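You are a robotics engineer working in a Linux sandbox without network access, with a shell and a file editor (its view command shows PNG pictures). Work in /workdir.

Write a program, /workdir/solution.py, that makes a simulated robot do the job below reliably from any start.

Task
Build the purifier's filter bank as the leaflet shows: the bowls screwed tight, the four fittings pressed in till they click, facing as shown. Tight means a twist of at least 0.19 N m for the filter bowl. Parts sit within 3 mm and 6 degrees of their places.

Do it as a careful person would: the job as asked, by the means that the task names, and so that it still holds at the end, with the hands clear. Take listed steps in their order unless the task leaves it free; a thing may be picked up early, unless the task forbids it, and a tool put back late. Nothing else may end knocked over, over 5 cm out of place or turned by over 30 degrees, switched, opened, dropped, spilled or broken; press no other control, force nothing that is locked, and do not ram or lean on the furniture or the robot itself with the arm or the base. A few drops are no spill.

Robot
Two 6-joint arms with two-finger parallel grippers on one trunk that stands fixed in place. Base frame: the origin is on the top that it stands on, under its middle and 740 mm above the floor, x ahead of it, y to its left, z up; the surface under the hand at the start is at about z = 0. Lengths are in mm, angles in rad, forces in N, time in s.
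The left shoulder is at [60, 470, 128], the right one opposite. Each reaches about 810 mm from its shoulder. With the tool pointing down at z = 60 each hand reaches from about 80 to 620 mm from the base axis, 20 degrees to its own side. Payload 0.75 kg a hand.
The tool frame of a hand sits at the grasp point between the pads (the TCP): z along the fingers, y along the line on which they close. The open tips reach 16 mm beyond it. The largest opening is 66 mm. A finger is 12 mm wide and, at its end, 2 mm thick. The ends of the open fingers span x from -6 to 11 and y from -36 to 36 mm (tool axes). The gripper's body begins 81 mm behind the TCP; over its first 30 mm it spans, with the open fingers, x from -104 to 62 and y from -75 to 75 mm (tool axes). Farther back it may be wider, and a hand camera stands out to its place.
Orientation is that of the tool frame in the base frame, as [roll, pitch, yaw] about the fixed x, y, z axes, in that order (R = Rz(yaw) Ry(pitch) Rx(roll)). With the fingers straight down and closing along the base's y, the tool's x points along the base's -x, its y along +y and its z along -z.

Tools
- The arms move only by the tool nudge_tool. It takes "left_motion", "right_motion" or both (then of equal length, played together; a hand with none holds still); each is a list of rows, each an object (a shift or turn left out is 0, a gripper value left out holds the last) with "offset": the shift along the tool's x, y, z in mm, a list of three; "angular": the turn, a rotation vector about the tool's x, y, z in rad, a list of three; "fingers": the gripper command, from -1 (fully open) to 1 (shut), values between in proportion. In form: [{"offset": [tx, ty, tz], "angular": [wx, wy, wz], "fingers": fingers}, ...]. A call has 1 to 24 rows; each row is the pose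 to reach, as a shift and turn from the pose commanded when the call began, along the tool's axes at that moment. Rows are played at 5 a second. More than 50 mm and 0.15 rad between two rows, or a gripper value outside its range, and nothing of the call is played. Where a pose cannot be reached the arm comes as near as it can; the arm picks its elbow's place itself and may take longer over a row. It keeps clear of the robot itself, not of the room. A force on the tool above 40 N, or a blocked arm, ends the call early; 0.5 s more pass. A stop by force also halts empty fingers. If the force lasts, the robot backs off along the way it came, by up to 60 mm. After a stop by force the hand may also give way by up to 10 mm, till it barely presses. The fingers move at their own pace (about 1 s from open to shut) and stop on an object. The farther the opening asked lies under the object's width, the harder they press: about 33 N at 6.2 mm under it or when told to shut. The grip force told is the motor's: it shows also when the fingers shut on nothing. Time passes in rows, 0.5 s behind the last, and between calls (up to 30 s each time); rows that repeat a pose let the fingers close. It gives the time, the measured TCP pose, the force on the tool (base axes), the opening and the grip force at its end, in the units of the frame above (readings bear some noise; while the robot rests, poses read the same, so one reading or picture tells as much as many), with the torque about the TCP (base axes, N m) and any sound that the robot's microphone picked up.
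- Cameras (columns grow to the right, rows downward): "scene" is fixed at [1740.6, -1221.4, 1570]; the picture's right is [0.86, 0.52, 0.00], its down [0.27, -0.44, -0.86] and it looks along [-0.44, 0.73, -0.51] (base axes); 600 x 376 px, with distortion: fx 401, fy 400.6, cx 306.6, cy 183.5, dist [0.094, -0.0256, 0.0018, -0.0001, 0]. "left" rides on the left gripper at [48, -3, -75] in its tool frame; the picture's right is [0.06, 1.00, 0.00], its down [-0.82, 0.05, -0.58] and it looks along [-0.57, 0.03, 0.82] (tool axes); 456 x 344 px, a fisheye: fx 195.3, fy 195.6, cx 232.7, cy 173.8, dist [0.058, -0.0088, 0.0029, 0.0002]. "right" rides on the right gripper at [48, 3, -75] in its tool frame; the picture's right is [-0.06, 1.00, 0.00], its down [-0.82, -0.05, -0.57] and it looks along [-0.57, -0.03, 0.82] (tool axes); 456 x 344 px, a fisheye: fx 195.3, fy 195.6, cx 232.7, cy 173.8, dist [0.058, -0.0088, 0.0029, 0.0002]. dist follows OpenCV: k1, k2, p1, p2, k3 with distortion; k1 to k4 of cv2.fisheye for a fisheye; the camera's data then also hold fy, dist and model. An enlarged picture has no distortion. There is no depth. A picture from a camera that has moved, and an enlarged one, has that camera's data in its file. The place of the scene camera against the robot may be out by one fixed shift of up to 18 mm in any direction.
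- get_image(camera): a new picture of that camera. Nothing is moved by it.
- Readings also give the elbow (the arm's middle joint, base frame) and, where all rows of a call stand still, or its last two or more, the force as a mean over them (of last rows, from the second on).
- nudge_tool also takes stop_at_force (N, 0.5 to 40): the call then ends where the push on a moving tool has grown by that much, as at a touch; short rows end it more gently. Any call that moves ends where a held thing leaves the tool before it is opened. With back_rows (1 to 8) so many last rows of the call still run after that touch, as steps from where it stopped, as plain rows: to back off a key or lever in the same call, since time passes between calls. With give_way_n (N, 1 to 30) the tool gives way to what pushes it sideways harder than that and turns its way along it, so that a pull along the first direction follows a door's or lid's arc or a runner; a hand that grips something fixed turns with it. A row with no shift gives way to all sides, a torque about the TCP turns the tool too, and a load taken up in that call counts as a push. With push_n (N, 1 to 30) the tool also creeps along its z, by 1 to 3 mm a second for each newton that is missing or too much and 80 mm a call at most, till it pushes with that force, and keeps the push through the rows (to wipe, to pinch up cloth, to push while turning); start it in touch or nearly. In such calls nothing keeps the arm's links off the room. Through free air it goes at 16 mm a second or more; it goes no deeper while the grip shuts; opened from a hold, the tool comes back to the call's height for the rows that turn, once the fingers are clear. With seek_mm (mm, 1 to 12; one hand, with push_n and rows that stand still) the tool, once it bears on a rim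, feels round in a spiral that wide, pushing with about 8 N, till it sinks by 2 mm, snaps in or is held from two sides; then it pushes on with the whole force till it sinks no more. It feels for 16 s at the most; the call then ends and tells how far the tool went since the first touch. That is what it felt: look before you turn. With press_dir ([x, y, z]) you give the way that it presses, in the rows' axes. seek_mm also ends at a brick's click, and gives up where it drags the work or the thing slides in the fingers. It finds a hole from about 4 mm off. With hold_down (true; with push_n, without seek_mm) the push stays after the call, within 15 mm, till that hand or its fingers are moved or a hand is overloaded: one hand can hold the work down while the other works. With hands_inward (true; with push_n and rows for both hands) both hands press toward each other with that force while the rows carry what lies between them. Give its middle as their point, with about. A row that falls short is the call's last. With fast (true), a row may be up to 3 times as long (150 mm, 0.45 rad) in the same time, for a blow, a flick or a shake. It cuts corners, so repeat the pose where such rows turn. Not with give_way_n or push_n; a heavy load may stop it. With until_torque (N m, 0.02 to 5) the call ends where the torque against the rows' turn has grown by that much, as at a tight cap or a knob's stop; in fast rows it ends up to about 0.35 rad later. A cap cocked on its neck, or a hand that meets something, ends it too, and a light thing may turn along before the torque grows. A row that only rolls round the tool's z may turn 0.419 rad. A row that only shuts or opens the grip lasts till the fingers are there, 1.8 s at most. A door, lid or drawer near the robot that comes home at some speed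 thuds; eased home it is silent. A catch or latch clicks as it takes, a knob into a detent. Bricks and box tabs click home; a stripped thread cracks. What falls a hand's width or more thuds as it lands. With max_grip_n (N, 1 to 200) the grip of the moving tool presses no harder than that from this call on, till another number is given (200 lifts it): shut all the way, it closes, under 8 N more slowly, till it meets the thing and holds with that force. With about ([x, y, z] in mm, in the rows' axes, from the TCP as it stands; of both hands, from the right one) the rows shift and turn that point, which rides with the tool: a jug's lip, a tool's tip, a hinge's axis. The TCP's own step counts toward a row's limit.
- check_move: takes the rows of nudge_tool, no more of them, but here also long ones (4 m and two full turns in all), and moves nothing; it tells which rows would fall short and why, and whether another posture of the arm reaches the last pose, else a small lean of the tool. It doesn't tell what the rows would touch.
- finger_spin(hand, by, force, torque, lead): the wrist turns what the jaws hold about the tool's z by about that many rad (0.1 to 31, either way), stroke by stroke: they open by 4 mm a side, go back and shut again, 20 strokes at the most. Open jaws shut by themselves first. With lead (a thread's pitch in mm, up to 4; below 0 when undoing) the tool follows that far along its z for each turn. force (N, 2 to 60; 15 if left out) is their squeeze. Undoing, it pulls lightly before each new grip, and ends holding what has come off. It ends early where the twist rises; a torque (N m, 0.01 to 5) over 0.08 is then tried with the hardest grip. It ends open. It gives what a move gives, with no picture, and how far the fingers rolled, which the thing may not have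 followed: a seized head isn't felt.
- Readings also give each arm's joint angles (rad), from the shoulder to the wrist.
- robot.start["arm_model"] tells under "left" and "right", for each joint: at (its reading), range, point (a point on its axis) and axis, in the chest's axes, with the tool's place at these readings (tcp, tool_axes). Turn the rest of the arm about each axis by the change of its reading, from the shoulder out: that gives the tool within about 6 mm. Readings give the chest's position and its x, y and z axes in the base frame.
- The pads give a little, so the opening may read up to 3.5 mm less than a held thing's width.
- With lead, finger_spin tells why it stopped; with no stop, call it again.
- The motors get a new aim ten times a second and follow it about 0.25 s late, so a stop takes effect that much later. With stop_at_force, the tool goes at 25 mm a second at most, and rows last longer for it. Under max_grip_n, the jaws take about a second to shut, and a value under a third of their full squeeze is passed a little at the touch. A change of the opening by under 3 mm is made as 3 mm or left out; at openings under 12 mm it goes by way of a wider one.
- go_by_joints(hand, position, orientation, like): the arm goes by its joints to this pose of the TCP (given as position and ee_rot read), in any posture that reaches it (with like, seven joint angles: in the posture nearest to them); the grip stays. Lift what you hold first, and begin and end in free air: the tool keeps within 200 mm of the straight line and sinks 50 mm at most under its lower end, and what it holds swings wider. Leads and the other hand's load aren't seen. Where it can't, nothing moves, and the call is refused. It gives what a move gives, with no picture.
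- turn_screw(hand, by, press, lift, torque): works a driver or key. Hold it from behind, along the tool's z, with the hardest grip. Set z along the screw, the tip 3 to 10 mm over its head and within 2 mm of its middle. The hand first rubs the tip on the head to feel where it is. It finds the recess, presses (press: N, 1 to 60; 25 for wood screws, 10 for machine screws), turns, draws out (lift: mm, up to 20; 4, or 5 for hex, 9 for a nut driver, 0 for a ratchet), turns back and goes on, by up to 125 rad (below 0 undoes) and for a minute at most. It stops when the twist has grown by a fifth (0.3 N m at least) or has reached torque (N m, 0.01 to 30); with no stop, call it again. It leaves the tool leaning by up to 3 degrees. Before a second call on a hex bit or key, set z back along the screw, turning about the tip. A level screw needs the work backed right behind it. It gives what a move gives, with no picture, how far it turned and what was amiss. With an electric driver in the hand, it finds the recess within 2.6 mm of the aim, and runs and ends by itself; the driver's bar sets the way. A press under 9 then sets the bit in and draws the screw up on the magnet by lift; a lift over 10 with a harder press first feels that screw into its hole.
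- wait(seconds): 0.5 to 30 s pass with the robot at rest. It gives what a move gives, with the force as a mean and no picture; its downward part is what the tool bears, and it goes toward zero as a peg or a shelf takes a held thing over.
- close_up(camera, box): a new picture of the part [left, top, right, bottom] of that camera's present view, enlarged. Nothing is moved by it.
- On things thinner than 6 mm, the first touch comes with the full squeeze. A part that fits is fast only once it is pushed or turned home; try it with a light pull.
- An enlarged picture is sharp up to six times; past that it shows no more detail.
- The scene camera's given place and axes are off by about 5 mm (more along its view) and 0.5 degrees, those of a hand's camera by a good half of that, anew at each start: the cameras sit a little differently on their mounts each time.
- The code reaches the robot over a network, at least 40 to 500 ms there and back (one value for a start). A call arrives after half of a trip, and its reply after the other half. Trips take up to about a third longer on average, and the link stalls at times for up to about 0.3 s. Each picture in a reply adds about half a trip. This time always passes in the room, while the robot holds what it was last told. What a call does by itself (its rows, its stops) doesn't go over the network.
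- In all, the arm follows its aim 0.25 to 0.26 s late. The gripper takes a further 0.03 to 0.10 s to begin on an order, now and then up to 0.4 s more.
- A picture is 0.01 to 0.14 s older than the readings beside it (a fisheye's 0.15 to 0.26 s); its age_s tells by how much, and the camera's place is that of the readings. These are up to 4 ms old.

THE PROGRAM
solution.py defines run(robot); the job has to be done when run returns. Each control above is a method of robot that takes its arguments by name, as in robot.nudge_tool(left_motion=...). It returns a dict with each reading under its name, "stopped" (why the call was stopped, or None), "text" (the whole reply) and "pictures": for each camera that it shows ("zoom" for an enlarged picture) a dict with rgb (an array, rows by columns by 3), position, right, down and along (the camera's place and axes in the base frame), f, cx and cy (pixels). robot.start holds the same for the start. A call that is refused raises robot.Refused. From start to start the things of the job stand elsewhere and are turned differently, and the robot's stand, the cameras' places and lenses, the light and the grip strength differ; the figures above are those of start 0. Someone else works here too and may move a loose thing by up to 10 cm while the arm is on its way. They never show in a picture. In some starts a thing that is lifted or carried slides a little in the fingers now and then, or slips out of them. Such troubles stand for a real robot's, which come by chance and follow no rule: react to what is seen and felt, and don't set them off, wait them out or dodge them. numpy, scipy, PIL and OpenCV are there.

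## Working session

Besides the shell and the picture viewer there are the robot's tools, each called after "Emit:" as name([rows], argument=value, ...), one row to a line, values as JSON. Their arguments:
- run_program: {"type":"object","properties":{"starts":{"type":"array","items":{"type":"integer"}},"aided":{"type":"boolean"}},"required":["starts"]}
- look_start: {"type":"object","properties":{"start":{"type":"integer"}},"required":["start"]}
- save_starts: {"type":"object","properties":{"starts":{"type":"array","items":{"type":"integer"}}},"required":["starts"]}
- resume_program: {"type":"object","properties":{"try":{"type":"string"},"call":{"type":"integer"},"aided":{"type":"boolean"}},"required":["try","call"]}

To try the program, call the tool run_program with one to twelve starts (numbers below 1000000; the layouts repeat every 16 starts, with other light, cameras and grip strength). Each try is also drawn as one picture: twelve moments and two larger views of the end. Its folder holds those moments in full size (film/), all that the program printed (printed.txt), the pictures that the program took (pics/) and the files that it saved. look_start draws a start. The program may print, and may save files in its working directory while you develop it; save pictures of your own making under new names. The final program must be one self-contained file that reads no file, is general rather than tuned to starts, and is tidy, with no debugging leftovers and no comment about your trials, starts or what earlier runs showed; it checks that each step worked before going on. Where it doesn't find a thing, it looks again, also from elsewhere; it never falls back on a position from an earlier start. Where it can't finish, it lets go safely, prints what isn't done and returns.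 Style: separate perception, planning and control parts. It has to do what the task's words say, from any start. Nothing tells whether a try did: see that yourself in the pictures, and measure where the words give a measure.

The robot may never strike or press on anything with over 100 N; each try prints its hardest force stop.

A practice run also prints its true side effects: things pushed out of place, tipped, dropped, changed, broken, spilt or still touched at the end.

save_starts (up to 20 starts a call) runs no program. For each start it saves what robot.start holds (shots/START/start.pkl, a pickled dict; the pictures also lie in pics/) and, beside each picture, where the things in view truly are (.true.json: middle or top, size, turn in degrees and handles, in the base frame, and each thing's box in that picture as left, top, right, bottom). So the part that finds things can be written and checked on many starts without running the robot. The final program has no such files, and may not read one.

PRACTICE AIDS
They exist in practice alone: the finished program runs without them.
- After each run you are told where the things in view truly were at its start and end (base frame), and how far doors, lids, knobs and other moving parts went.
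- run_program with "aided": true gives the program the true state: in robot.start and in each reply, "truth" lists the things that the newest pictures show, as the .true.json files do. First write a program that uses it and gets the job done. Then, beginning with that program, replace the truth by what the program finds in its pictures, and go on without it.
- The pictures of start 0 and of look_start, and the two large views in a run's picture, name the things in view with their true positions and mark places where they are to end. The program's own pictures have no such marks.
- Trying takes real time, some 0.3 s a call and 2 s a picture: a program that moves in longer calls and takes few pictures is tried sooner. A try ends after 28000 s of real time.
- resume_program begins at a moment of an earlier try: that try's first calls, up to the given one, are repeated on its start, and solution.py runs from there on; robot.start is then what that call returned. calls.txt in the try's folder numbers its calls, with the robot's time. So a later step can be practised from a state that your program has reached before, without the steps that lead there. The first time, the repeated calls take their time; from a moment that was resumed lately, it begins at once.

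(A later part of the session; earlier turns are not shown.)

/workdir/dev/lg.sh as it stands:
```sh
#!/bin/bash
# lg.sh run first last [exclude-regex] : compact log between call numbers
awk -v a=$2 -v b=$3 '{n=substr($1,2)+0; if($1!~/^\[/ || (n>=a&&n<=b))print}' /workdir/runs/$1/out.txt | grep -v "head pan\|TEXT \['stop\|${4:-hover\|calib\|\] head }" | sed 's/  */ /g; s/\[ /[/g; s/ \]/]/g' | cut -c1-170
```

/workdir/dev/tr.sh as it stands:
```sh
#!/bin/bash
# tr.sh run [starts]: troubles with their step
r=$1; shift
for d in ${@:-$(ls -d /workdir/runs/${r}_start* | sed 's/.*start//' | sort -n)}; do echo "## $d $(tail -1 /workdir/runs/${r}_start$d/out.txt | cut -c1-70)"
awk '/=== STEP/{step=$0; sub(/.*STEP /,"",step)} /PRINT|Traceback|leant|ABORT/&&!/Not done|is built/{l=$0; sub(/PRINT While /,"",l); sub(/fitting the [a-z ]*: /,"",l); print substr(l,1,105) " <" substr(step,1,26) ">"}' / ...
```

Emit:
run_program(starts=[17,32,34,35,37,38,39,41,43,45,46,47], aided=true)

```text
start 17: the program ran to its end; ended at 671 s after 455 calls; force stops 19, the hardest at 45 N; side effects: none; picture: runs/025_start17/film.png
truly, at the start (base frame, mm): filter head middle [511.0, 25.0, 24.0], turned 94.0 degrees; core tube middle [404.0, 249.0, 52.0], turned 89.0 degrees; rubber seal middle [484.0, 248.0, 9.0], turned 89.0 degrees; sediment cartridge middle [518.0, -207.0, 44.0], turned 89.0 degrees; end cap middle [594.0, -368.0, 11.0], turned 89.0 degrees; core tube middle [406.0, 329.0, 52.0], turned 89.0 degrees; rubber seal middle [486.0, 328.0, 9.0], turned 89.0 degrees; carbon cartridge middle [516.0, -367.0, 44.0], turned 89.0 degrees; end cap middle [595.0, -288.0, 11.0], turned 89.0 degrees; core tube middle [408.0, 409.0, 52.0], turned 89.0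 degrees; rubber seal middle [488.0, 408.0, 9.0], turned 89.0 degrees; mineral cartridge middle [517.0, -287.0, 44.0], turned 89.0 degrees; end cap middle [596.0, -208.0, 11.0], turned 89.0 degrees; filter bowl middle [542.0, -488.0, 28.0], turned 48.0 degrees; filter bowl middle [430.0, -286.0, 60.0], turned 89.0 degrees; filter bowl middle [431.0, -206.0, 60.0], turned 89.0 degrees
truly, at the end (base frame, mm): filter head middle [506.0, 25.0, 24.0], turned 95.0 degrees; core tube middle [494.0, -59.0, 73.0], turned 39.0 degrees; rubber seal middle [495.0, -58.0, 36.0], turned 23.0 degrees; sediment cartridge middle [518.0, -207.0, 44.0], turned 89.0 degrees; end cap middle [594.0, -368.0, 11.0], turned 89.0 degrees; core tube middle [488.0, 23.0, 73.0], turned 63.0 degrees; rubber seal middle [480.0, 329.0, 9.0], turned 89.0 degrees; carbon cartridge middle [516.0, -367.0, 44.0], turned 89.0 degrees; end cap middle [595.0, -288.0, 11.0], turned 89.0 degrees; core tube middle [481.0, 106.0, 73.0], turned 54.0 degrees; mineral cartridge middle [517.0, -287.0, 44.0], turned 89.0 degrees; end cap middle [596.0, -208.0, 11.0], turned 89.0 degrees; filter bowl middle [542.0, -488.0, 28.0], turned 48.0 degrees; filter bowl middle [430.0, -286.0, 60.0], turned 89.0 degrees; filter bowl middle [431.0, -206.0, 60.0], turned 89.0 degrees; inlet elbow middle [563.0, -101.0, 46.0], turned 110.0 degrees
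Giving up: fitting the rubber seal does not work out.
Not done: rubber seal (socket 1), rubber seal (socket 2), rubber seal (socket 3), mineral cartridge (socket 3), carbon cartridge (socket 2), sediment cartridge (socket 1), end cap (socket 3), end cap (socket 2), end cap (socket 1), filter bowl (socket 3), filter bowl (socket 2), filter bowl (socket 1), blue inlet elbow (port 1), yellow outlet elbow (port 4), pressure gauge (port 2), red stopper (port 3).

start 32: the program ran to its end; ended at 41 s after 23 calls; force stops 0; side effects: none; picture: runs/025_start32/film.png
truly, at the start (base frame, mm): filter head middle [419.0, -38.0, 24.0], turned 91.0 degrees; core tube middle [366.0, 185.0, 52.0], turned 92.0 degrees; rubber seal middle [446.0, 188.0, 9.0], turned 92.0 degrees; sediment cartridge middle [472.0, -255.0, 44.0], turned 90.0 degrees; end cap middle [550.0, -415.0, 11.0], turned 90.0 degrees; core tube middle [363.0, 265.0, 52.0], turned 92.0 degrees; rubber seal middle [443.0, 268.0, 9.0], turned 92.0 degrees; carbon cartridge middle [472.0, -415.0, 44.0], turned 90.0 degrees; end cap middle [550.0, -335.0, 11.0], turned 90.0 degrees; core tube middle [361.0, 345.0, 52.0], turned 92.0 degrees; rubber seal middle [441.0, 348.0, 9.0], turned 92.0 degrees; mineral cartridge middle [472.0, -335.0, 44.0], turned 90.0 degrees; end cap middle [550.0, -255.0, 11.0], turned 90.0 degrees; filter bowl middle [398.0, -527.0, 28.0], turned 58.0 degrees; filter bowl middle [385.0, -335.0, 60.0], turned 90.0 degrees; filter bowl middle [385.0, -255.0, 60.0], turned 90.0 degrees
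truly, at the end (base frame, mm): filter head middle [419.0, -38.0, 24.0], turned 91.0 degrees; core tube middle [366.0, 185.0, 52.0], turned 92.0 degrees; rubber seal middle [446.0, 188.0, 9.0], turned 92.0 degrees; sediment cartridge middle [472.0, -255.0, 44.0], turned 90.0 degrees; end cap middle [550.0, -415.0, 11.0], turned 90.0 degrees; core tube middle [363.0, 265.0, 52.0], turned 92.0 degrees; rubber seal middle [443.0, 268.0, 9.0], turned 92.0 degrees; carbon cartridge middle [472.0, -415.0, 44.0], turned 90.0 degrees; end cap middle [550.0, -335.0, 11.0], turned 90.0 degrees; core tube middle [361.0, 345.0, 52.0], turned 92.0 degrees; rubber seal middle [441.0, 348.0, 9.0], turned 92.0 degrees; mineral cartridge middle [472.0, -335.0, 44.0], turned 90.0 degrees; end cap middle [550.0, -255.0, 11.0], turned 90.0 degrees; filter bowl middle [398.0, -527.0, 28.0], turned 58.0 degrees; filter bowl middle [385.0, -335.0, 60.0], turned 90.0 degrees; filter bowl middle [385.0, -255.0, 60.0], turned 90.0 degrees
Giving up: the left hand does not find the filter head.
Not done: core tube (socket 1), core tube (socket 2), core tube (socket 3), rubber seal (socket 1), rubber seal (socket 2), rubber seal (socket 3), mineral cartridge (socket 3), carbon cartridge (socket 2), sediment cartridge (socket 1), end cap (socket 3), end cap (socket 2), end cap (socket 1), filter bowl (socket 3), filter bowl (socket 2), filter bowl (socket 1), blue inlet elbow (port 1), yellow outlet elbow (port 4), pressure gauge (port 2), red stopper (port 3).

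start 34: the program ran to its end; ended at 904 s after 553 calls; force stops 18, the hardest at 47 N; side effects: none; picture: runs/025_start34/film.png
truly, at the start (base frame, mm): filter head middle [524.0, 23.0, 24.0], turned 89.0 degrees; core tube middle [409.0, 269.0, 52.0], turned 83.0 degrees; rubber seal middle [489.0, 259.0, 9.0], turned 83.0 degrees; sediment cartridge middle [522.0, -205.0, 44.0], turned 90.0 degrees; end cap middle [600.0, -365.0, 11.0], turned 90.0 degrees; core tube middle [419.0, 349.0, 52.0], turned 83.0 degrees; rubber seal middle [498.0, 339.0, 9.0], turned 83.0 degrees; carbon cartridge middle [522.0, -365.0, 44.0], turned 90.0 degrees; end cap middle [600.0, -285.0, 11.0], turned 90.0 degrees; core tube middle [429.0, 428.0, 52.0], turned 83.0 degrees; rubber seal middle [508.0, 418.0, 9.0], turned 83.0 degrees; mineral cartridge middle [522.0, -285.0, 44.0], turned 90.0 degrees; end cap middle [600.0, -205.0, 11.0], turned 90.0 degrees; filter bowl middle [435.0, -365.0, 60.0], turned 90.0 degrees; filter bowl middle [435.0, -285.0, 60.0], turned 90.0 degrees; filter bowl middle [435.0, -205.0, 60.0], turned 90.0 degrees
truly, at the end (base frame, mm): filter head middle [518.0, 23.0, 24.0], turned 89.0 degrees; core tube middle [499.0, -59.0, 73.0], turned 33.0 degrees; rubber seal middle [499.0, -58.0, 30.0], turned 3.0 degrees; sediment cartridge middle [522.0, -205.0, 44.0], turned 90.0 degrees; end cap middle [600.0, -365.0, 11.0], turned 90.0 degrees; core tube middle [500.0, 24.0, 73.0], turned 48.0 degrees; rubber seal middle [501.0, 24.0, 30.0], turned 43.0 degrees; carbon cartridge middle [522.0, -365.0, 44.0], turned 90.0 degrees; end cap middle [600.0, -285.0, 11.0], turned 90.0 degrees; core tube middle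 [501.0, 105.0, 73.0], turned 42.0 degrees; rubber seal middle [502.0, 419.0, 9.0], turned 83.0 degrees; mineral cartridge middle [522.0, -285.0, 44.0], turned 90.0 degrees; end cap middle [600.0, -205.0, 11.0], turned 90.0 degrees; filter bowl middle [435.0, -365.0, 60.0], turned 90.0 degrees; filter bowl middle [435.0, -285.0, 60.0], turned 90.0 degrees; filter bowl middle [435.0, -205.0, 60.0], turned 90.0 degrees
Giving up: fitting the rubber seal does not work out.

start 35: the program ran to its end; ended at 738 s after 470 calls; force stops 2, the hardest at 41 N; side effects: none; picture: runs/025_start35/film.png
truly, at the start (base frame, mm): filter head middle [461.0, -33.0, 24.0], turned 89.0 degrees; core tube middle [417.0, 189.0, 52.0], turned 90.0 degrees; rubber seal middle [497.0, 189.0, 9.0], turned 90.0 degrees; sediment cartridge middle [522.0, -255.0, 44.0], turned 90.0 degrees; end cap middle [600.0, -415.0, 11.0], turned 90.0 degrees; core tube middle [417.0, 269.0, 52.0], turned 90.0 degrees; rubber seal middle [497.0, 269.0, 9.0], turned 90.0 degrees; carbon cartridge middle [522.0, -415.0, 44.0], turned 90.0 degrees; end cap middle [600.0, -335.0, 11.0], turned 90.0 degrees; core tube middle [416.0, 349.0, 52.0], turned 90.0 degrees; rubber seal middle [496.0, 349.0, 9.0], turned 90.0 degrees; mineral cartridge middle [522.0, -335.0, 44.0], turned 90.0 degrees; end cap middle [600.0, -255.0, 11.0], turned 90.0 degrees; filter bowl middle [442.0, -431.0, 60.0], turned 49.0 degrees; filter bowl middle [435.0, -335.0, 60.0], turned 90.0 degrees; filter bowl middle [435.0, -255.0, 60.0], turned 90.0 degrees
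truly, at the end (base frame, mm): filter head middle [455.0, -30.0, 24.0], turned 89.0 degrees; core tube middle [469.0, -65.0, 44.0], turned -37.0 degrees; rubber seal middle [466.0, 241.0, 9.0], turned 86.0 degrees; sediment cartridge middle [522.0, -255.0, 44.0], turned 90.0 degrees; end cap middle [600.0, -415.0, 11.0], turned 90.0 degrees; core tube middle [437.0, -29.0, 73.0], turned 58.0 degrees; rubber seal middle [449.0, -94.0, 51.0], turned 159.0 degrees; carbon cartridge middle [522.0, -415.0, 44.0], turned 90.0 degrees; end cap middle [600.0, -335.0, 11.0], turned 90.0 degrees; core tube middle [439.0, 52.0, 73.0], turned 57.0 degrees; rubber seal middle [495.0, 350.0, 9.0], turned 90.0 degrees; mineral cartridge middle [522.0, -335.0, 44.0], turned 90.0 degrees; end cap middle [600.0, -255.0, 11.0], turned 90.0 degrees; filter bowl middle [442.0, -431.0, 60.0], turned 49.0 degrees; filter bowl middle [435.0, -335.0, 60.0], turned 90.0 degrees; filter bowl middle [435.0, -255.0, 60.0], turned 90.0 degrees
Giving up: the rubber seal is not found.
Not done: rubber seal (socket 1), rubber seal (socket 2), rubber seal (socket 3), mineral cartridge (socket 3), carbon cartridge (socket 2), sediment cartridge (socket 1), end cap (socket 3), end cap (socket 2), end cap (socket 1), filter bowl (socket 3), filter bowl (socket 2), filter bowl (socket 1), blue inlet elbow (port 1), yellow outlet elbow (port 4), pressure gauge (port 2), red stopper (port 3).

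start 37: the program ran to its end; ended at 823 s after 626 calls; force stops 19, the hardest at 49 N; side effects: none; picture: runs/025_start37/film.png
truly, at the start (base frame, mm): filter head middle [461.0, -27.0, 24.0], turned 101.0 degrees; core tube middle [435.0, 218.0, 52.0], turned 86.0 degrees; rubber seal middle [515.0, 212.0, 9.0], turned 86.0 degrees; sediment cartridge middle [522.0, -255.0, 44.0], turned 90.0 degrees; end cap middle [600.0, -415.0, 11.0], turned 90.0 degrees; core tube middle [441.0, 298.0, 52.0], turned 86.0 degrees; rubber seal middle [521.0, 292.0, 9.0], turned 86.0 degrees; carbon cartridge middle [522.0, -415.0, 44.0], turned 90.0 degrees; end cap middle [600.0, -335.0, 11.0], turned 90.0 degrees; core tube middle [447.0, 378.0, 52.0], turned 86.0 degrees; rubber seal middle [527.0, 372.0, 9.0], turned 86.0 degrees; mineral cartridge middle [522.0, -335.0, 44.0], turned 90.0 degrees; end cap middle [600.0, -255.0, 11.0], turned 90.0 degrees; filter bowl middle [452.0, -431.0, 60.0], turned -104.0 degrees; filter bowl middle [435.0, -335.0, 60.0], turned 90.0 degrees; filter bowl middle [435.0, -255.0, 60.0], turned 90.0 degrees
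truly, at the end (base frame, mm): filter head middle [456.0, -25.0, 24.0], turned 101.0 degrees; core tube middle [454.0, -108.0, 73.0], turned -6.0 degrees; rubber seal middle [453.0, -109.0, 30.0], turned 23.0 degrees; sediment cartridge middle [522.0, -255.0, 44.0], turned 90.0 degrees; end cap middle [600.0, -415.0, 11.0], turned 90.0 degrees; core tube middle [438.0, -29.0, 73.0], turned 56.0 degrees; rubber seal middle [438.0, -28.0, 36.0], turned 26.0 degrees; carbon cartridge middle [522.0, -415.0, 44.0], turned 90.0 degrees; end cap middle [600.0, -335.0, 11.0], turned 90.0 degrees; core tube middle [422.0, 52.0, 73.0], turned 58.0 degrees; rubber seal middle [524.0, 372.0, 9.0], turned 85.0 degrees; mineral cartridge middle [522.0, -335.0, 44.0], turned 90.0 degrees; end cap middle [600.0, -255.0, 11.0], turned 90.0 degrees; filter bowl middle [452.0, -431.0, 60.0], turned -104.0 degrees; filter bowl middle [435.0, -335.0, 60.0], turned 90.0 degrees; filter bowl middle [435.0, -255.0, 60.0], turned 90.0 degrees
Giving up: fitting the rubber seal does not work out.
Not done: rubber seal (socket 2), rubber seal (socket 3), mineral cartridge (socket 3), carbon cartridge (socket 2), sediment cartridge (socket 1), end cap (socket 3), end cap (socket 2), end cap (socket 1), filter bowl (socket 3), filter bowl (socket 2), filter bowl (socket 1), blue inlet elbow (port 1), yellow outlet elbow (port 4), pressure gauge (port 2), red stopper (port 3).

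start 38: the program ran to its end; ended at 783 s after 483 calls; force stops 25, the hardest at 49 N; side effects: none; picture: runs/025_start38/film.png
truly, at the start (base frame, mm): filter head middle [485.0, 16.0, 24.0], turned 84.0 degrees; core tube middle [424.0, 267.0, 52.0], turned 83.0 degrees; sediment cartridge middle [505.0, -220.0, 44.0], turned 91.0 degrees; end cap middle [585.0, -379.0, 11.0], turned 91.0 degrees; core tube middle [433.0, 346.0, 52.0], turned 83.0 degrees; carbon cartridge middle [507.0, -380.0, 44.0], turned 91.0 degrees; end cap middle [584.0, -299.0, 11.0], turned 91.0 degrees; core tube middle [443.0, 426.0, 52.0], turned 83.0 degrees; mineral cartridge middle [506.0, -300.0, 44.0], turned 91.0 degrees; end cap middle [582.0, -219.0, 11.0], turned 91.0 degrees; filter bowl middle [421.0, -382.0, 60.0], turned 91.0 degrees; filter bowl middle [419.0, -302.0, 60.0], turned 91.0 degrees; filter bowl middle [418.0, -222.0, 60.0], turned 91.0 degrees; inlet elbow middle [607.0, 403.0, 25.0], turned 83.0 degrees; pressure gauge middle [601.0, 356.0, 37.0], turned 83.0 degrees; flush stopper middle [586.0, 239.0, 21.0], turned 83.0 degrees
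truly, at the end (base frame, mm): filter head middle [403.0, 19.0, 24.0], turned 90.0 degrees; core tube middle [384.0, -63.0, 73.0], turned 9.0 degrees; rubber seal middle [385.0, -62.0, 36.0], turned 9.0 degrees; sediment cartridge middle [505.0, -220.0, 44.0], turned 91.0 degrees; end cap middle [585.0, -379.0, 11.0], turned 91.0 degrees; core tube middle [385.0, 19.0, 73.0], turned 52.0 degrees; rubber seal middle [507.0, 337.0, 9.0], turned 83.0 degrees; carbon cartridge middle [507.0, -380.0, 44.0], turned 91.0 degrees; end cap middle [584.0, -299.0, 11.0], turned 91.0 degrees; core tube middle [384.0, 101.0, 73.0], turned 43.0 degrees; rubber seal middle [517.0, 416.0, 9.0], turned 83.0 degrees; mineral cartridge middle [506.0, -300.0, 44.0], turned 91.0 degrees; end cap middle [582.0, -219.0, 11.0], turned 91.0 degrees; filter bowl middle [421.0, -382.0, 60.0], turned 91.0 degrees; filter bowl middle [419.0, -302.0, 60.0], turned 91.0 degrees; filter bowl middle [418.0, -222.0, 60.0], turned 91.0 degrees
Giving up: fitting the rubber seal does not work out.
Not done: rubber seal (socket 1), rubber seal (socket 2), rubber seal (socket 3), mineral cartridge (socket 3), carbon cartridge (socket 2), sediment cartridge (socket 1), end cap (socket 3), end cap (socket 2), end cap (socket 1), filter bowl (socket 3), filter bowl (socket 2), filter bowl (socket 1), blue inlet elbow (port 1), yellow outlet elbow (port 4), pressure gauge (port 2), red stopper (port 3).

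start 39: the program ran to its end; ended at 911 s after 461 calls; force stops 4, the hardest at 48 N; side effects: none; picture: runs/025_start39/film.png
truly, at the start (base frame, mm): filter head middle [501.0, 13.0, 24.0], turned 95.0 degrees; core tube middle [440.0, 251.0, 52.0], turned 92.0 degrees; rubber seal middle [520.0, 254.0, 9.0], turned 92.0 degrees; sediment cartridge middle [522.0, -205.0, 44.0], turned 90.0 degrees; end cap middle [600.0, -365.0, 11.0], turned 90.0 degrees; core tube middle [437.0, 331.0, 52.0], turned 92.0 degrees; rubber seal middle [516.0, 334.0, 9.0], turned 92.0 degrees; carbon cartridge middle [522.0, -365.0, 44.0], turned 90.0 degrees; end cap middle [600.0, -285.0, 11.0], turned 90.0 degrees; core tube middle [433.0, 410.0, 52.0], turned 92.0 degrees; rubber seal middle [513.0, 414.0, 9.0], turned 92.0 degrees; mineral cartridge middle [522.0, -285.0, 44.0], turned 90.0 degrees; end cap middle [600.0, -205.0, 11.0], turned 90.0 degrees; filter bowl middle [378.0, -523.0, 28.0], turned -110.0 degrees; filter bowl middle [435.0, -285.0, 60.0], turned 90.0 degrees; filter bowl middle [435.0, -205.0, 60.0], turned 90.0 degrees
truly, at the end (base frame, mm): filter head middle [414.0, 12.0, 24.0], turned 92.0 degrees; core tube middle [428.0, -22.0, 44.0], turned 165.0 degrees; rubber seal middle [411.0, -53.0, 51.0], turned 165.0 degrees; sediment cartridge middle [522.0, -205.0, 44.0], turned 90.0 degrees; end cap middle [600.0, -365.0, 11.0], turned 90.0 degrees; core tube middle [396.0, 11.0, 73.0], turned 51.0 degrees; carbon cartridge middle [522.0, -365.0, 44.0], turned 90.0 degrees; end cap middle [600.0, -285.0, 11.0], turned 90.0 degrees; core tube middle [393.0, 94.0, 73.0], turned 55.0 degrees; mineral cartridge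 middle [522.0, -285.0, 44.0], turned 90.0 degrees; end cap middle [600.0, -205.0, 11.0], turned 90.0 degrees; filter bowl middle [378.0, -523.0, 28.0], turned -110.0 degrees; filter bowl middle [435.0, -285.0, 60.0], turned 90.0 degrees; filter bowl middle [464.0, -214.0, 60.0], turned 90.0 degrees; inlet elbow middle [465.0, -116.0, 46.0], turned 108.0 degrees; outlet elbow middle [599.0, 311.0, 25.0], turned 92.0 degrees
Giving up: the rubber seal is not found.

start 41: the program ran to its end; ended at 817 s after 547 calls; force stops 10, the hardest at 47 N; side effects: none; picture: runs/025_start41/film.png
truly, at the start (base frame, mm): filter head middle [534.0, 19.0, 24.0], turned 94.0 degrees; core tube middle [454.0, 252.0, 52.0], turned 93.0 degrees; rubber seal middle [534.0, 256.0, 9.0], turned 93.0 degrees; sediment cartridge middle [522.0, -205.0, 44.0], turned 90.0 degrees; end cap middle [600.0, -365.0, 11.0], turned 90.0 degrees; core tube middle [450.0, 332.0, 52.0], turned 93.0 degrees; rubber seal middle [530.0, 336.0, 9.0], turned 93.0 degrees; carbon cartridge middle [522.0, -365.0, 44.0], turned 90.0 degrees; end cap middle [600.0, -285.0, 11.0], turned 90.0 degrees; core tube middle [447.0, 412.0, 52.0], turned 93.0 degrees; rubber seal middle [526.0, 415.0, 9.0], turned 93.0 degrees; mineral cartridge middle [522.0, -285.0, 44.0], turned 90.0 degrees; end cap middle [600.0, -205.0, 11.0], turned 90.0 degrees; filter bowl middle [482.0, -506.0, 28.0], turned -176.0 degrees; filter bowl middle [435.0, -285.0, 60.0], turned 90.0 degrees; filter bowl middle [435.0, -205.0, 60.0], turned 90.0 degrees
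truly, at the end (base frame, mm): filter head middle [410.0, 17.0, 24.0], turned 90.0 degrees; core tube middle [391.0, -65.0, 73.0], turned 98.0 degrees; rubber seal middle [391.0, -66.0, 30.0], turned 98.0 degrees; sediment cartridge middle [522.0, -205.0, 44.0], turned 90.0 degrees; end cap middle [600.0, -365.0, 11.0], turned 90.0 degrees; core tube middle [393.0, 100.0, 73.0], turned 53.0 degrees; rubber seal middle [392.0, 17.0, 30.0], turned 82.0 degrees; carbon cartridge middle [522.0, -365.0, 44.0], turned 90.0 degrees; end cap middle [600.0, -285.0, 11.0], turned 90.0 degrees; core tube middle [392.0, 18.0, 73.0], turned 54.0 degrees; rubber seal middle [393.0, 100.0, 30.0], turned 54.0 degrees; mineral cartridge middle [522.0, -285.0, 44.0], turned 90.0 degrees; end cap middle [600.0, -205.0, 11.0], turned 90.0 degrees; filter bowl middle [482.0, -506.0, 28.0], turned -176.0 degrees; filter bowl middle [435.0, -285.0, 60.0], turned 90.0 degrees; filter bowl middle [435.0, -205.0, 60.0], turned 90.0 degrees

start 43: the program ran to its end; ended at 799 s after 560 calls; force stops 13, the hardest at 50 N; side effects: none; picture: runs/025_start43/film.png
truly, at the start (base frame, mm): filter head middle [454.0, 20.0, 24.0], turned 88.0 degrees; core tube middle [364.0, 262.0, 52.0], turned 85.0 degrees; rubber seal middle [443.0, 255.0, 9.0], turned 85.0 degrees; sediment cartridge middle [472.0, -205.0, 44.0], turned 90.0 degrees; end cap middle [550.0, -365.0, 11.0], turned 90.0 degrees; core tube middle [370.0, 341.0, 52.0], turned 85.0 degrees; rubber seal middle [450.0, 335.0, 9.0], turned 85.0 degrees; carbon cartridge middle [472.0, -365.0, 44.0], turned 90.0 degrees; end cap middle [550.0, -285.0, 11.0], turned 90.0 degrees; core tube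 middle [376.0, 421.0, 52.0], turned 85.0 degrees; rubber seal middle [456.0, 415.0, 9.0], turned 85.0 degrees; mineral cartridge middle [472.0, -285.0, 44.0], turned 90.0 degrees; end cap middle [550.0, -205.0, 11.0], turned 90.0 degrees; filter bowl middle [425.0, -488.0, 28.0], turned -179.0 degrees; filter bowl middle [385.0, -285.0, 60.0], turned 90.0 degrees; filter bowl middle [385.0, -205.0, 60.0], turned 90.0 degrees
truly, at the end (base frame, mm): filter head middle [406.0, 21.0, 24.0], turned 90.0 degrees; core tube middle [389.0, -61.0, 73.0], turned 100.0 degrees; rubber seal middle [389.0, -61.0, 30.0], turned 109.0 degrees; sediment cartridge middle [472.0, -205.0, 44.0], turned 90.0 degrees; end cap middle [550.0, -365.0, 11.0], turned 90.0 degrees; core tube middle [388.0, 104.0, 73.0], turned 67.0 degrees; rubber seal middle [387.0, 22.0, 30.0], turned 44.0 degrees; carbon cartridge middle [472.0, -365.0, 44.0], turned 90.0 degrees; end cap middle [550.0, -285.0, 11.0], turned 90.0 degrees; core tube middle [388.0, 21.0, 73.0], turned 45.0 degrees; rubber seal middle [388.0, 103.0, 30.0], turned 37.0 degrees; mineral cartridge middle [472.0, -285.0, 44.0], turned 90.0 degrees; end cap middle [550.0, -205.0, 11.0], turned 90.0 degrees; filter bowl middle [425.0, -488.0, 28.0], turned -179.0 degrees; filter bowl middle [385.0, -285.0, 60.0], turned 90.0 degrees; filter bowl middle [385.0, -205.0, 60.0], turned 90.0 degrees

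start 45: the program ran to its end; ended at 901 s after 609 calls; force stops 24, the hardest at 54 N; side effects: none; picture: runs/025_start45/film.png
truly, at the start (base frame, mm): filter head middle [513.0, 20.0, 24.0], turned 80.0 degrees; core tube middle [439.0, 260.0, 52.0], turned 85.0 degrees; rubber seal middle [519.0, 253.0, 9.0], turned 85.0 degrees; sediment cartridge middle [522.0, -205.0, 44.0], turned 90.0 degrees; end cap middle [600.0, -365.0, 11.0], turned 90.0 degrees; core tube middle [446.0, 340.0, 52.0], turned 85.0 degrees; rubber seal middle [526.0, 333.0, 9.0], turned 85.0 degrees; carbon cartridge middle [522.0, -365.0, 44.0], turned 90.0 degrees; end cap middle [600.0, -285.0, 11.0], turned 90.0 degrees; core tube middle [454.0, 420.0, 52.0], turned 85.0 degrees; rubber seal middle [533.0, 412.0, 9.0], turned 85.0 degrees; mineral cartridge middle [522.0, -285.0, 44.0], turned 90.0 degrees; end cap middle [600.0, -205.0, 11.0], turned 90.0 degrees; filter bowl middle [458.0, -458.0, 28.0], turned 179.0 degrees; filter bowl middle [435.0, -285.0, 60.0], turned 90.0 degrees; filter bowl middle [435.0, -205.0, 60.0], turned 90.0 degrees
truly, at the end (base frame, mm): filter head middle [420.0, 26.0, 24.0], turned 89.0 degrees; core tube middle [399.0, -56.0, 73.0], turned 88.0 degrees; rubber seal middle [400.0, -56.0, 30.0], turned 91.0 degrees; sediment cartridge middle [522.0, -205.0, 44.0], turned 90.0 degrees; end cap middle [600.0, -365.0, 11.0], turned 90.0 degrees; core tube middle [404.0, 108.0, 73.0], turned 48.0 degrees; rubber seal middle [401.0, 27.0, 30.0], turned 69.0 degrees; carbon cartridge middle [522.0, -365.0, 44.0], turned 90.0 degrees; end cap middle [600.0, -285.0, 11.0], turned 90.0 degrees; core tube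 middle [401.0, 27.0, 73.0], turned 54.0 degrees; rubber seal middle [405.0, 107.0, 36.0], turned 48.0 degrees; mineral cartridge middle [522.0, -285.0, 44.0], turned 90.0 degrees; end cap middle [600.0, -205.0, 11.0], turned 90.0 degrees; filter bowl middle [458.0, -458.0, 28.0], turned 179.0 degrees; filter bowl middle [435.0, -285.0, 60.0], turned 90.0 degrees; filter bowl middle [435.0, -205.0, 60.0], turned 90.0 degrees

start 46: the program ran to its end; ended at 252 s after 143 calls; force stops 0; side effects: none; picture: runs/025_start46/film.png
truly, at the start (base frame, mm): filter head middle [404.0, -28.0, 24.0], turned 92.0 degrees; core tube middle [359.0, 208.0, 52.0], turned 89.0 degrees; rubber seal middle [439.0, 206.0, 9.0], turned 89.0 degrees; sediment cartridge middle [472.0, -255.0, 44.0], turned 90.0 degrees; end cap middle [550.0, -415.0, 11.0], turned 90.0 degrees; core tube middle [360.0, 288.0, 52.0], turned 89.0 degrees; rubber seal middle [440.0, 286.0, 9.0], turned 89.0 degrees; carbon cartridge middle [472.0, -415.0, 44.0], turned 90.0 degrees; end cap middle [550.0, -335.0, 11.0], turned 90.0 degrees; core tube middle [361.0, 368.0, 52.0], turned 89.0 degrees; rubber seal middle [441.0, 366.0, 9.0], turned 89.0 degrees; mineral cartridge middle [472.0, -335.0, 44.0], turned 90.0 degrees; end cap middle [550.0, -255.0, 11.0], turned 90.0 degrees; filter bowl middle [425.0, -516.0, 28.0], turned -29.0 degrees; filter bowl middle [385.0, -335.0, 60.0], turned 90.0 degrees; filter bowl middle [385.0, -255.0, 60.0], turned 90.0 degrees
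truly, at the end (base frame, mm): filter head middle [403.0, -27.0, 24.0], turned 92.0 degrees; core tube middle [358.0, 207.0, 52.0], turned 89.0 degrees; rubber seal middle [438.0, 206.0, 9.0], turned 89.0 degrees; sediment cartridge middle [472.0, -255.0, 44.0], turned 90.0 degrees; end cap middle [550.0, -415.0, 11.0], turned 90.0 degrees; core tube middle [359.0, 287.0, 52.0], turned 89.0 degrees; rubber seal middle [439.0, 286.0, 9.0], turned 89.0 degrees; carbon cartridge middle [472.0, -415.0, 44.0], turned 90.0 degrees; end cap middle [550.0, -335.0, 11.0], turned 90.0 degrees; core tube middle [361.0, 367.0, 52.0], turned 89.0 degrees; rubber seal middle [441.0, 366.0, 9.0], turned 89.0 degrees; mineral cartridge middle [472.0, -335.0, 44.0], turned 90.0 degrees; end cap middle [550.0, -255.0, 11.0], turned 90.0 degrees; filter bowl middle [425.0, -516.0, 28.0], turned -29.0 degrees; filter bowl middle [385.0, -335.0, 60.0], turned 90.0 degrees; filter bowl middle [385.0, -255.0, 60.0], turned 90.0 degrees
Giving up: fitting the pressure gauge does not work out.
Not done: core tube (socket 1), core tube (socket 2), core tube (socket 3), rubber seal (socket 1), rubber seal (socket 2), rubber seal (socket 3), mineral cartridge (socket 3), carbon cartridge (socket 2), sediment cartridge (socket 1), end cap (socket 3), end cap (socket 2), end cap (socket 1), filter bowl (socket 3), filter bowl (socket 2), filter bowl (socket 1), blue inlet elbow (port 1), yellow outlet elbow (port 4), pressure gauge (port 2), red stopper (port 3).

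start 47: the program ran to its end; ended at 768 s after 563 calls; force stops 21, the hardest at 46 N; side effects: none; picture: runs/025_start47/film.png
truly, at the start (base frame, mm): filter head middle [443.0, 27.0, 24.0], turned 93.0 degrees; core tube middle [440.0, 261.0, 52.0], turned 93.0 degrees; rubber seal middle [520.0, 265.0, 9.0], turned 93.0 degrees; sediment cartridge middle [511.0, -227.0, 44.0], turned 92.0 degrees; end cap middle [593.0, -384.0, 11.0], turned 92.0 degrees; core tube middle [435.0, 341.0, 52.0], turned 93.0 degrees; rubber seal middle [515.0, 345.0, 9.0], turned 93.0 degrees; carbon cartridge middle [515.0, -387.0, 44.0], turned 92.0 degrees; end cap middle [591.0, -304.0, 11.0], turned 92.0 degrees; core tube middle [430.0, 420.0, 52.0], turned 93.0 degrees; rubber seal middle [510.0, 425.0, 9.0], turned 93.0 degrees; mineral cartridge middle [513.0, -307.0, 44.0], turned 92.0 degrees; end cap middle [589.0, -224.0, 11.0], turned 92.0 degrees; filter bowl middle [447.0, -482.0, 28.0], turned -135.0 degrees; filter bowl middle [426.0, -309.0, 60.0], turned 92.0 degrees; filter bowl middle [424.0, -229.0, 60.0], turned 92.0 degrees
truly, at the end (base frame, mm): filter head middle [438.0, 27.0, 24.0], turned 93.0 degrees; core tube middle [424.0, -57.0, 73.0], turned 37.0 degrees; rubber seal middle [424.0, -57.0, 30.0], turned 22.0 degrees; sediment cartridge middle [511.0, -227.0, 44.0], turned 92.0 degrees; end cap middle [593.0, -384.0, 11.0], turned 92.0 degrees; core tube middle [419.0, 26.0, 73.0], turned 77.0 degrees; rubber seal middle [512.0, 346.0, 9.0], turned 93.0 degrees; carbon cartridge middle [515.0, -387.0, 44.0], turned 92.0 degrees; end cap middle [591.0, -304.0, 11.0], turned 92.0 degrees; core tube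 middle [415.0, 107.0, 73.0], turned 57.0 degrees; rubber seal middle [420.0, 26.0, 37.0], turned 48.0 degrees; mineral cartridge middle [513.0, -307.0, 44.0], turned 92.0 degrees; end cap middle [589.0, -224.0, 11.0], turned 92.0 degrees; filter bowl middle [447.0, -482.0, 28.0], turned -135.0 degrees; filter bowl middle [426.0, -309.0, 60.0], turned 92.0 degrees; filter bowl middle [424.0, -229.0, 60.0], turned 92.0 degrees
Giving up: fitting the rubber seal does not work out.
Not done: rubber seal (socket 2), rubber seal (socket 3), mineral cartridge (socket 3), carbon cartridge (socket 2), sediment cartridge (socket 1), end cap (socket 3), end cap (socket 2), end cap (socket 1), filter bowl (socket 3), filter bowl (socket 2), filter bowl (socket 1), blue inlet elbow (port 1), yellow outlet elbow (port 4), pressure gauge (port 2), red stopper (port 3).
```

```bash
cd /workdir && N=7 bash dev/tr.sh 025 | cut -c1-150
```

```text
## 17 [455 671s] real time 1562 cpu 71 pictures 114
[439 638s] PRINT Giving up: fitting the rubber seal does not work out. <rubber seal -82.0 True>
## 32 [23 41s] real time 63 cpu 4 pictures 10
[22 36s] PRINT Giving up: the left hand does not find the filter head. <>
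## 34 [553 903s] real time 2121 cpu 76 pictures 135
[538 873s] PRINT Giving up: fitting the rubber seal does not work out. <rubber seal 0.0 True>
[553 903s] ABORTED <tidy>
## 35 [470 738s] real time 1427 cpu 78 pictures 159
[255 388s] the rubber seal is not where it should be. <rubber seal -82.0 True>
[354 525s] the rubber seal is not where it should be. <rubber seal -82.0 True>
[453 705s] PRINT Giving up: the rubber seal is not found. <rubber seal -82.0 True>
## 37 [626 823s] real time 1967 cpu 83 pictures 155
[608 791s] PRINT Giving up: fitting the rubber seal does not work out. <rubber seal 0.0 True>
## 38 [483 783s] real time 1726 cpu 71 pictures 122
[481 774s] PRINT Giving up: fitting the rubber seal does not work out. <rubber seal -82.0 True>
## 39 [461 910s] real time 1647 cpu 78 pictures 155
[359 678s] the rubber seal is not where it should be. <rubber seal -82.0 True>
[458 899s] PRINT Giving up: the rubber seal is not found. <rubber seal -82.0 True>
[461 910s] ABORTED <tidy>
## 41 [547 816s] real time 1959 cpu 81 pictures 144
[547 816s] ABORTED <mineral cartridge 82.0 Tru>
## 43 [560 798s] real time 1910 cpu 84 pictures 145
[462 673s] stopped in row 5 (left hand): the held thing left the tool; the commanded pose is now the meas <rubber seal 82.0 True>
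[560 798s] ABORTED <mineral cartridge 82.0 Tru>
## 45 [609 900s] real time 2137 cpu 87 pictures 153
[609 900s] ABORTED <rubber seal 82.0 True>
## 46 [143 252s] real time 491 cpu 55 pictures 64
[87 161s] stopped in row 5 (left hand): the held thing left the tool; the commanded pose is now the measu <pressure gauge -41.0 False>
[99 181s] the pressure gauge was hard to see. <pressure gauge -41.0 False>
[104 191s] the pressure gauge was hard to see. <pressure gauge -41.0 False>
[111 203s] the pressure gauge was hard to see. <pressure gauge -41.0 False>
[120 217s] the pressure gauge was hard to see. <pressure gauge -41.0 False>
[123 221s] the pressure gauge was hard to see. <pressure gauge -41.0 False>
[132 232s] the pressure gauge was hard to see. <pressure gauge -41.0 False>
## 47 [563 768s] real time 1856 cpu 82 pictures 146
[97 176s] the pressure gauge was hard to see. <pressure gauge -41.0 False>
[105 187s] the pressure gauge was hard to see. <pressure gauge -41.0 False>
[225 330s] the rubber seal is not where it should be. <rubber seal -82.0 True>
[546 736s] PRINT Giving up: fitting the rubber seal does not work out. <rubber seal 0.0 True>
```

```bash
cd /workdir && grep -n "STEP rubber" runs/025_start17/out.txt | head -2; bash dev/lg.sh 025_start17 205 290 'hover\|calib\|\] head \|  fit ' | cut -c1-200
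```

```text
167:[211 328s] === STEP rubber seal -82.0 True
[205 322s] push 0.0 [2.6 -0.4 25.3] lag 2.3 aside [-0.9 0.2] F [1.1, -1.2, 10.1] 16.6 
[206 323s] push 6.0 [1.5 -0.5 25.] lag 2.0 aside [-2.2 0.4] F [-1.1, 0.7, 15.7] 16.6 
[211 328s] seated core tube 69 (([-0.2, 0.4, 25.3]), ([0.1, 0.1]), 'yaw', -50.0)
[211 328s] === STEP rubber seal -82.0 True
[211 328s] MOVE 1.3 left [486. 246. 4.] -> (-17.0, -82.0) hd/lean [10, 33]
[213 335s] loose rubber seal 70 [-6.1 0.2 -0.1 0.2 -0.2 0.]
[215 337s] loose rubber seal 71 [0.2 -0.1 -0.1 0.2 -0.3 -0.]
[218 341s] at grasp [0.4 0.1 -0.2]
[219 343s] gripped 5.9 31.0 [0.6 -0.8 0.6]
[221 344s] load rubber seal 72 [-0.6 0.2 0.3 0.3 -0.3 -0.]
[223 349s] load rubber seal 73 [0. 0. 0.1 0.1 0. -0.]
[226 351s] load rubber seal 75 [0. -0. 0.1 0. -0. -0.]
[231 357s] push 0.0 [2.5 0.1 117.7] lag 3.7 aside [0. 0.] F [0.9, -2.8, 8.6] 5.5 
[232 358s] push 1.4 [1.5 -0.2 117.6] lag 3.6 aside [-1.2 -0.] F [3.0, -3.9, 11.7] 5.5 
[233 360s] push 4.4 [-0.2 -0.3 117.5] lag 3.5 aside [-2. 0.1] F [3.5, -6.0, 11.1] 5.5 
[234 361s] push 7.4 [-0. -0.5 117.6] lag 3.6 aside [-1.9 0.2] F [0.5, -0.7, 15.2] 5.5 
[235 362s] push 10.0 [-0.6 -0.3 117.4] lag 3.4 aside [-1.9 0.4] F [-0.3, -3.9, 18.2] 5.5 
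[240 367s] seated rubber seal 78 (([0.1, -0.4, 117.5]), ([1.2, 0.1]), 'yaw', -60.0)
[240 367s] PUSH 0.0 right hd/lean [49, 10]
[252 387s] gripped 27.8 [-1. -0.1 0.4] slant 0
[253 389s] push 6.0 [0.9 -0.2 107.9] lag -2.5 aside [0. 0.] F [1.3, 0.9, 9.7] 30.3 
[254 390s] push 4.7 [0.5 0.1 93.8] lag 0.9 aside [-0.5 0.1] F [1.6, 0.9, 10.1] 30.7 
[255 392s] push 5.1 [0.9 -0.3 79.8] lag 1.0 aside [-0.7 0.] F [-0.1, 1.4, 9.8] 30.7 
[256 393s] push 5.7 [-0.4 -0.4 64.5] lag -0.3 aside [-1.2 0.2] F [1.9, 1.1, 9.4] 30.7 
[257 395s] push 5.5 [-0.6 -0.3 49.6] lag 0.1 aside [-0.9 0.3] F [1.3, 1.0, 8.3] 30.7 
[258 396s] push 5.6 [0.6 0. 34.] lag -0.6 aside [-0.6 0.5] F [1.5, 0.5, 8.5] 30.7 
[259 398s] push 5.3 [0.6 0. 31.4] lag 4.9 aside [-0.9 0.5] F [-2.1, -2.0, 18.4] 30.7 
[260 399s] push 8.0 [0.7 -0.1 31.3] lag 4.8 aside [-1.3 0.5] F [-1.2, -3.8, 23.7] 30.7 
[261 400s] push 11.0 [0.8 -0.1 31.3] lag 4.8 aside [-1.6 0.5] F [-1.9, -3.1, 23.5] 30.7 
[262 402s] push 14.0 [0.8 -0.1 31.2] lag 4.7 aside [-2. 0.5] F [1.1, 0.1, 30.4] 30.7 
[263 404s] push 17.0 [0.8 -0.1 31.2] lag 4.7 aside [-2.4 0.6] F [0.7, 1.6, 31.4] 30.7 
[264 405s] push 20.0 [0.7 -0.1 31.1] lag 4.6 aside [-2.8 0.6] F [1.0, 0.6, 36.8] 30.7 
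[265 406s] push 23.0 [0.5 -0.1 31.1] lag 4.6 aside [-3.1 0.7] F [1.1, -1.1, 36.0] 30.7 
[266 408s] STOPPED nudge_tool stopped in row 4 (right hand): the force on the tool passed its limit at 41 N (the readings are from after the stop); the commanded pose is 
[266 408s] push 26.0 [0.5 0.1 31.7] lag 5.2 aside [-3.4 0.7] F [0.6, 1.5, 3.7] 30.7 
[271 413s] seated rubber seal 82 (([-0.1, 1.5, 32.2]), ([0.7, 0.3]), 'yaw', 50.0)
[271 413s] PUSH 0.0 right hd/lean [49, 10]
[282 429s] gripped 30.7 [0.4 -0.2 -0.2] slant 0
[283 430s] push 6.0 [0.7 -0.3 31.8] lag 5.3 aside [0. 0.] F [-2.5, -4.5, 22.8] 30.7 
[284 432s] push 9.0 [0.8 -0.4 31.8] lag 5.3 aside [-0.4 0.2] F [-0.7, -0.4, 24.7] 30.7 
[285 433s] push 12.0 [0.9 -0.4 31.7] lag 5.2 aside [-0.8 0.3] F [0.0, -2.6, 30.8] 30.7 
[286 435s] push 15.0 [0.8 -0.4 31.7] lag 5.2 aside [-1.2 0.6] F [-0.4, -1.6, 28.2] 30.7 
[287 436s] push 18.0 [0.8 -0.5 31.6] lag 5.1 aside [-1.6 0.8] F [2.1, 0.7, 36.0] 30.7 
[288 438s] STOPPED nudge_tool stopped in row 4 (right hand): the force on the tool passed its limit at 41 N (the readings are from after the stop); the commanded pose is 
[288 438s] push 21.0 [0.8 -0.4 32.1] lag 5.6 aside [-2. 1.] F [0.4, 1.5, 3.3] 30.7 
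[289 439s] push 24.1 [0.7 -0.6 31.6] lag 5.1 aside [-2.5 1.2] F [0.6, -1.3, 39.9] 30.7 
[290 440s] STOPPED nudge_tool stopped in row 2 (right hand): the force on the tool passed its limit at 40 N (the readings are from after the stop); the commanded pose is 
[290 440s] push 26.0 [0.7 -0.4 32.1] lag 5.6 aside [-2.8 1.5] F [0.9, 1.8, 4.3] 30.7 
```

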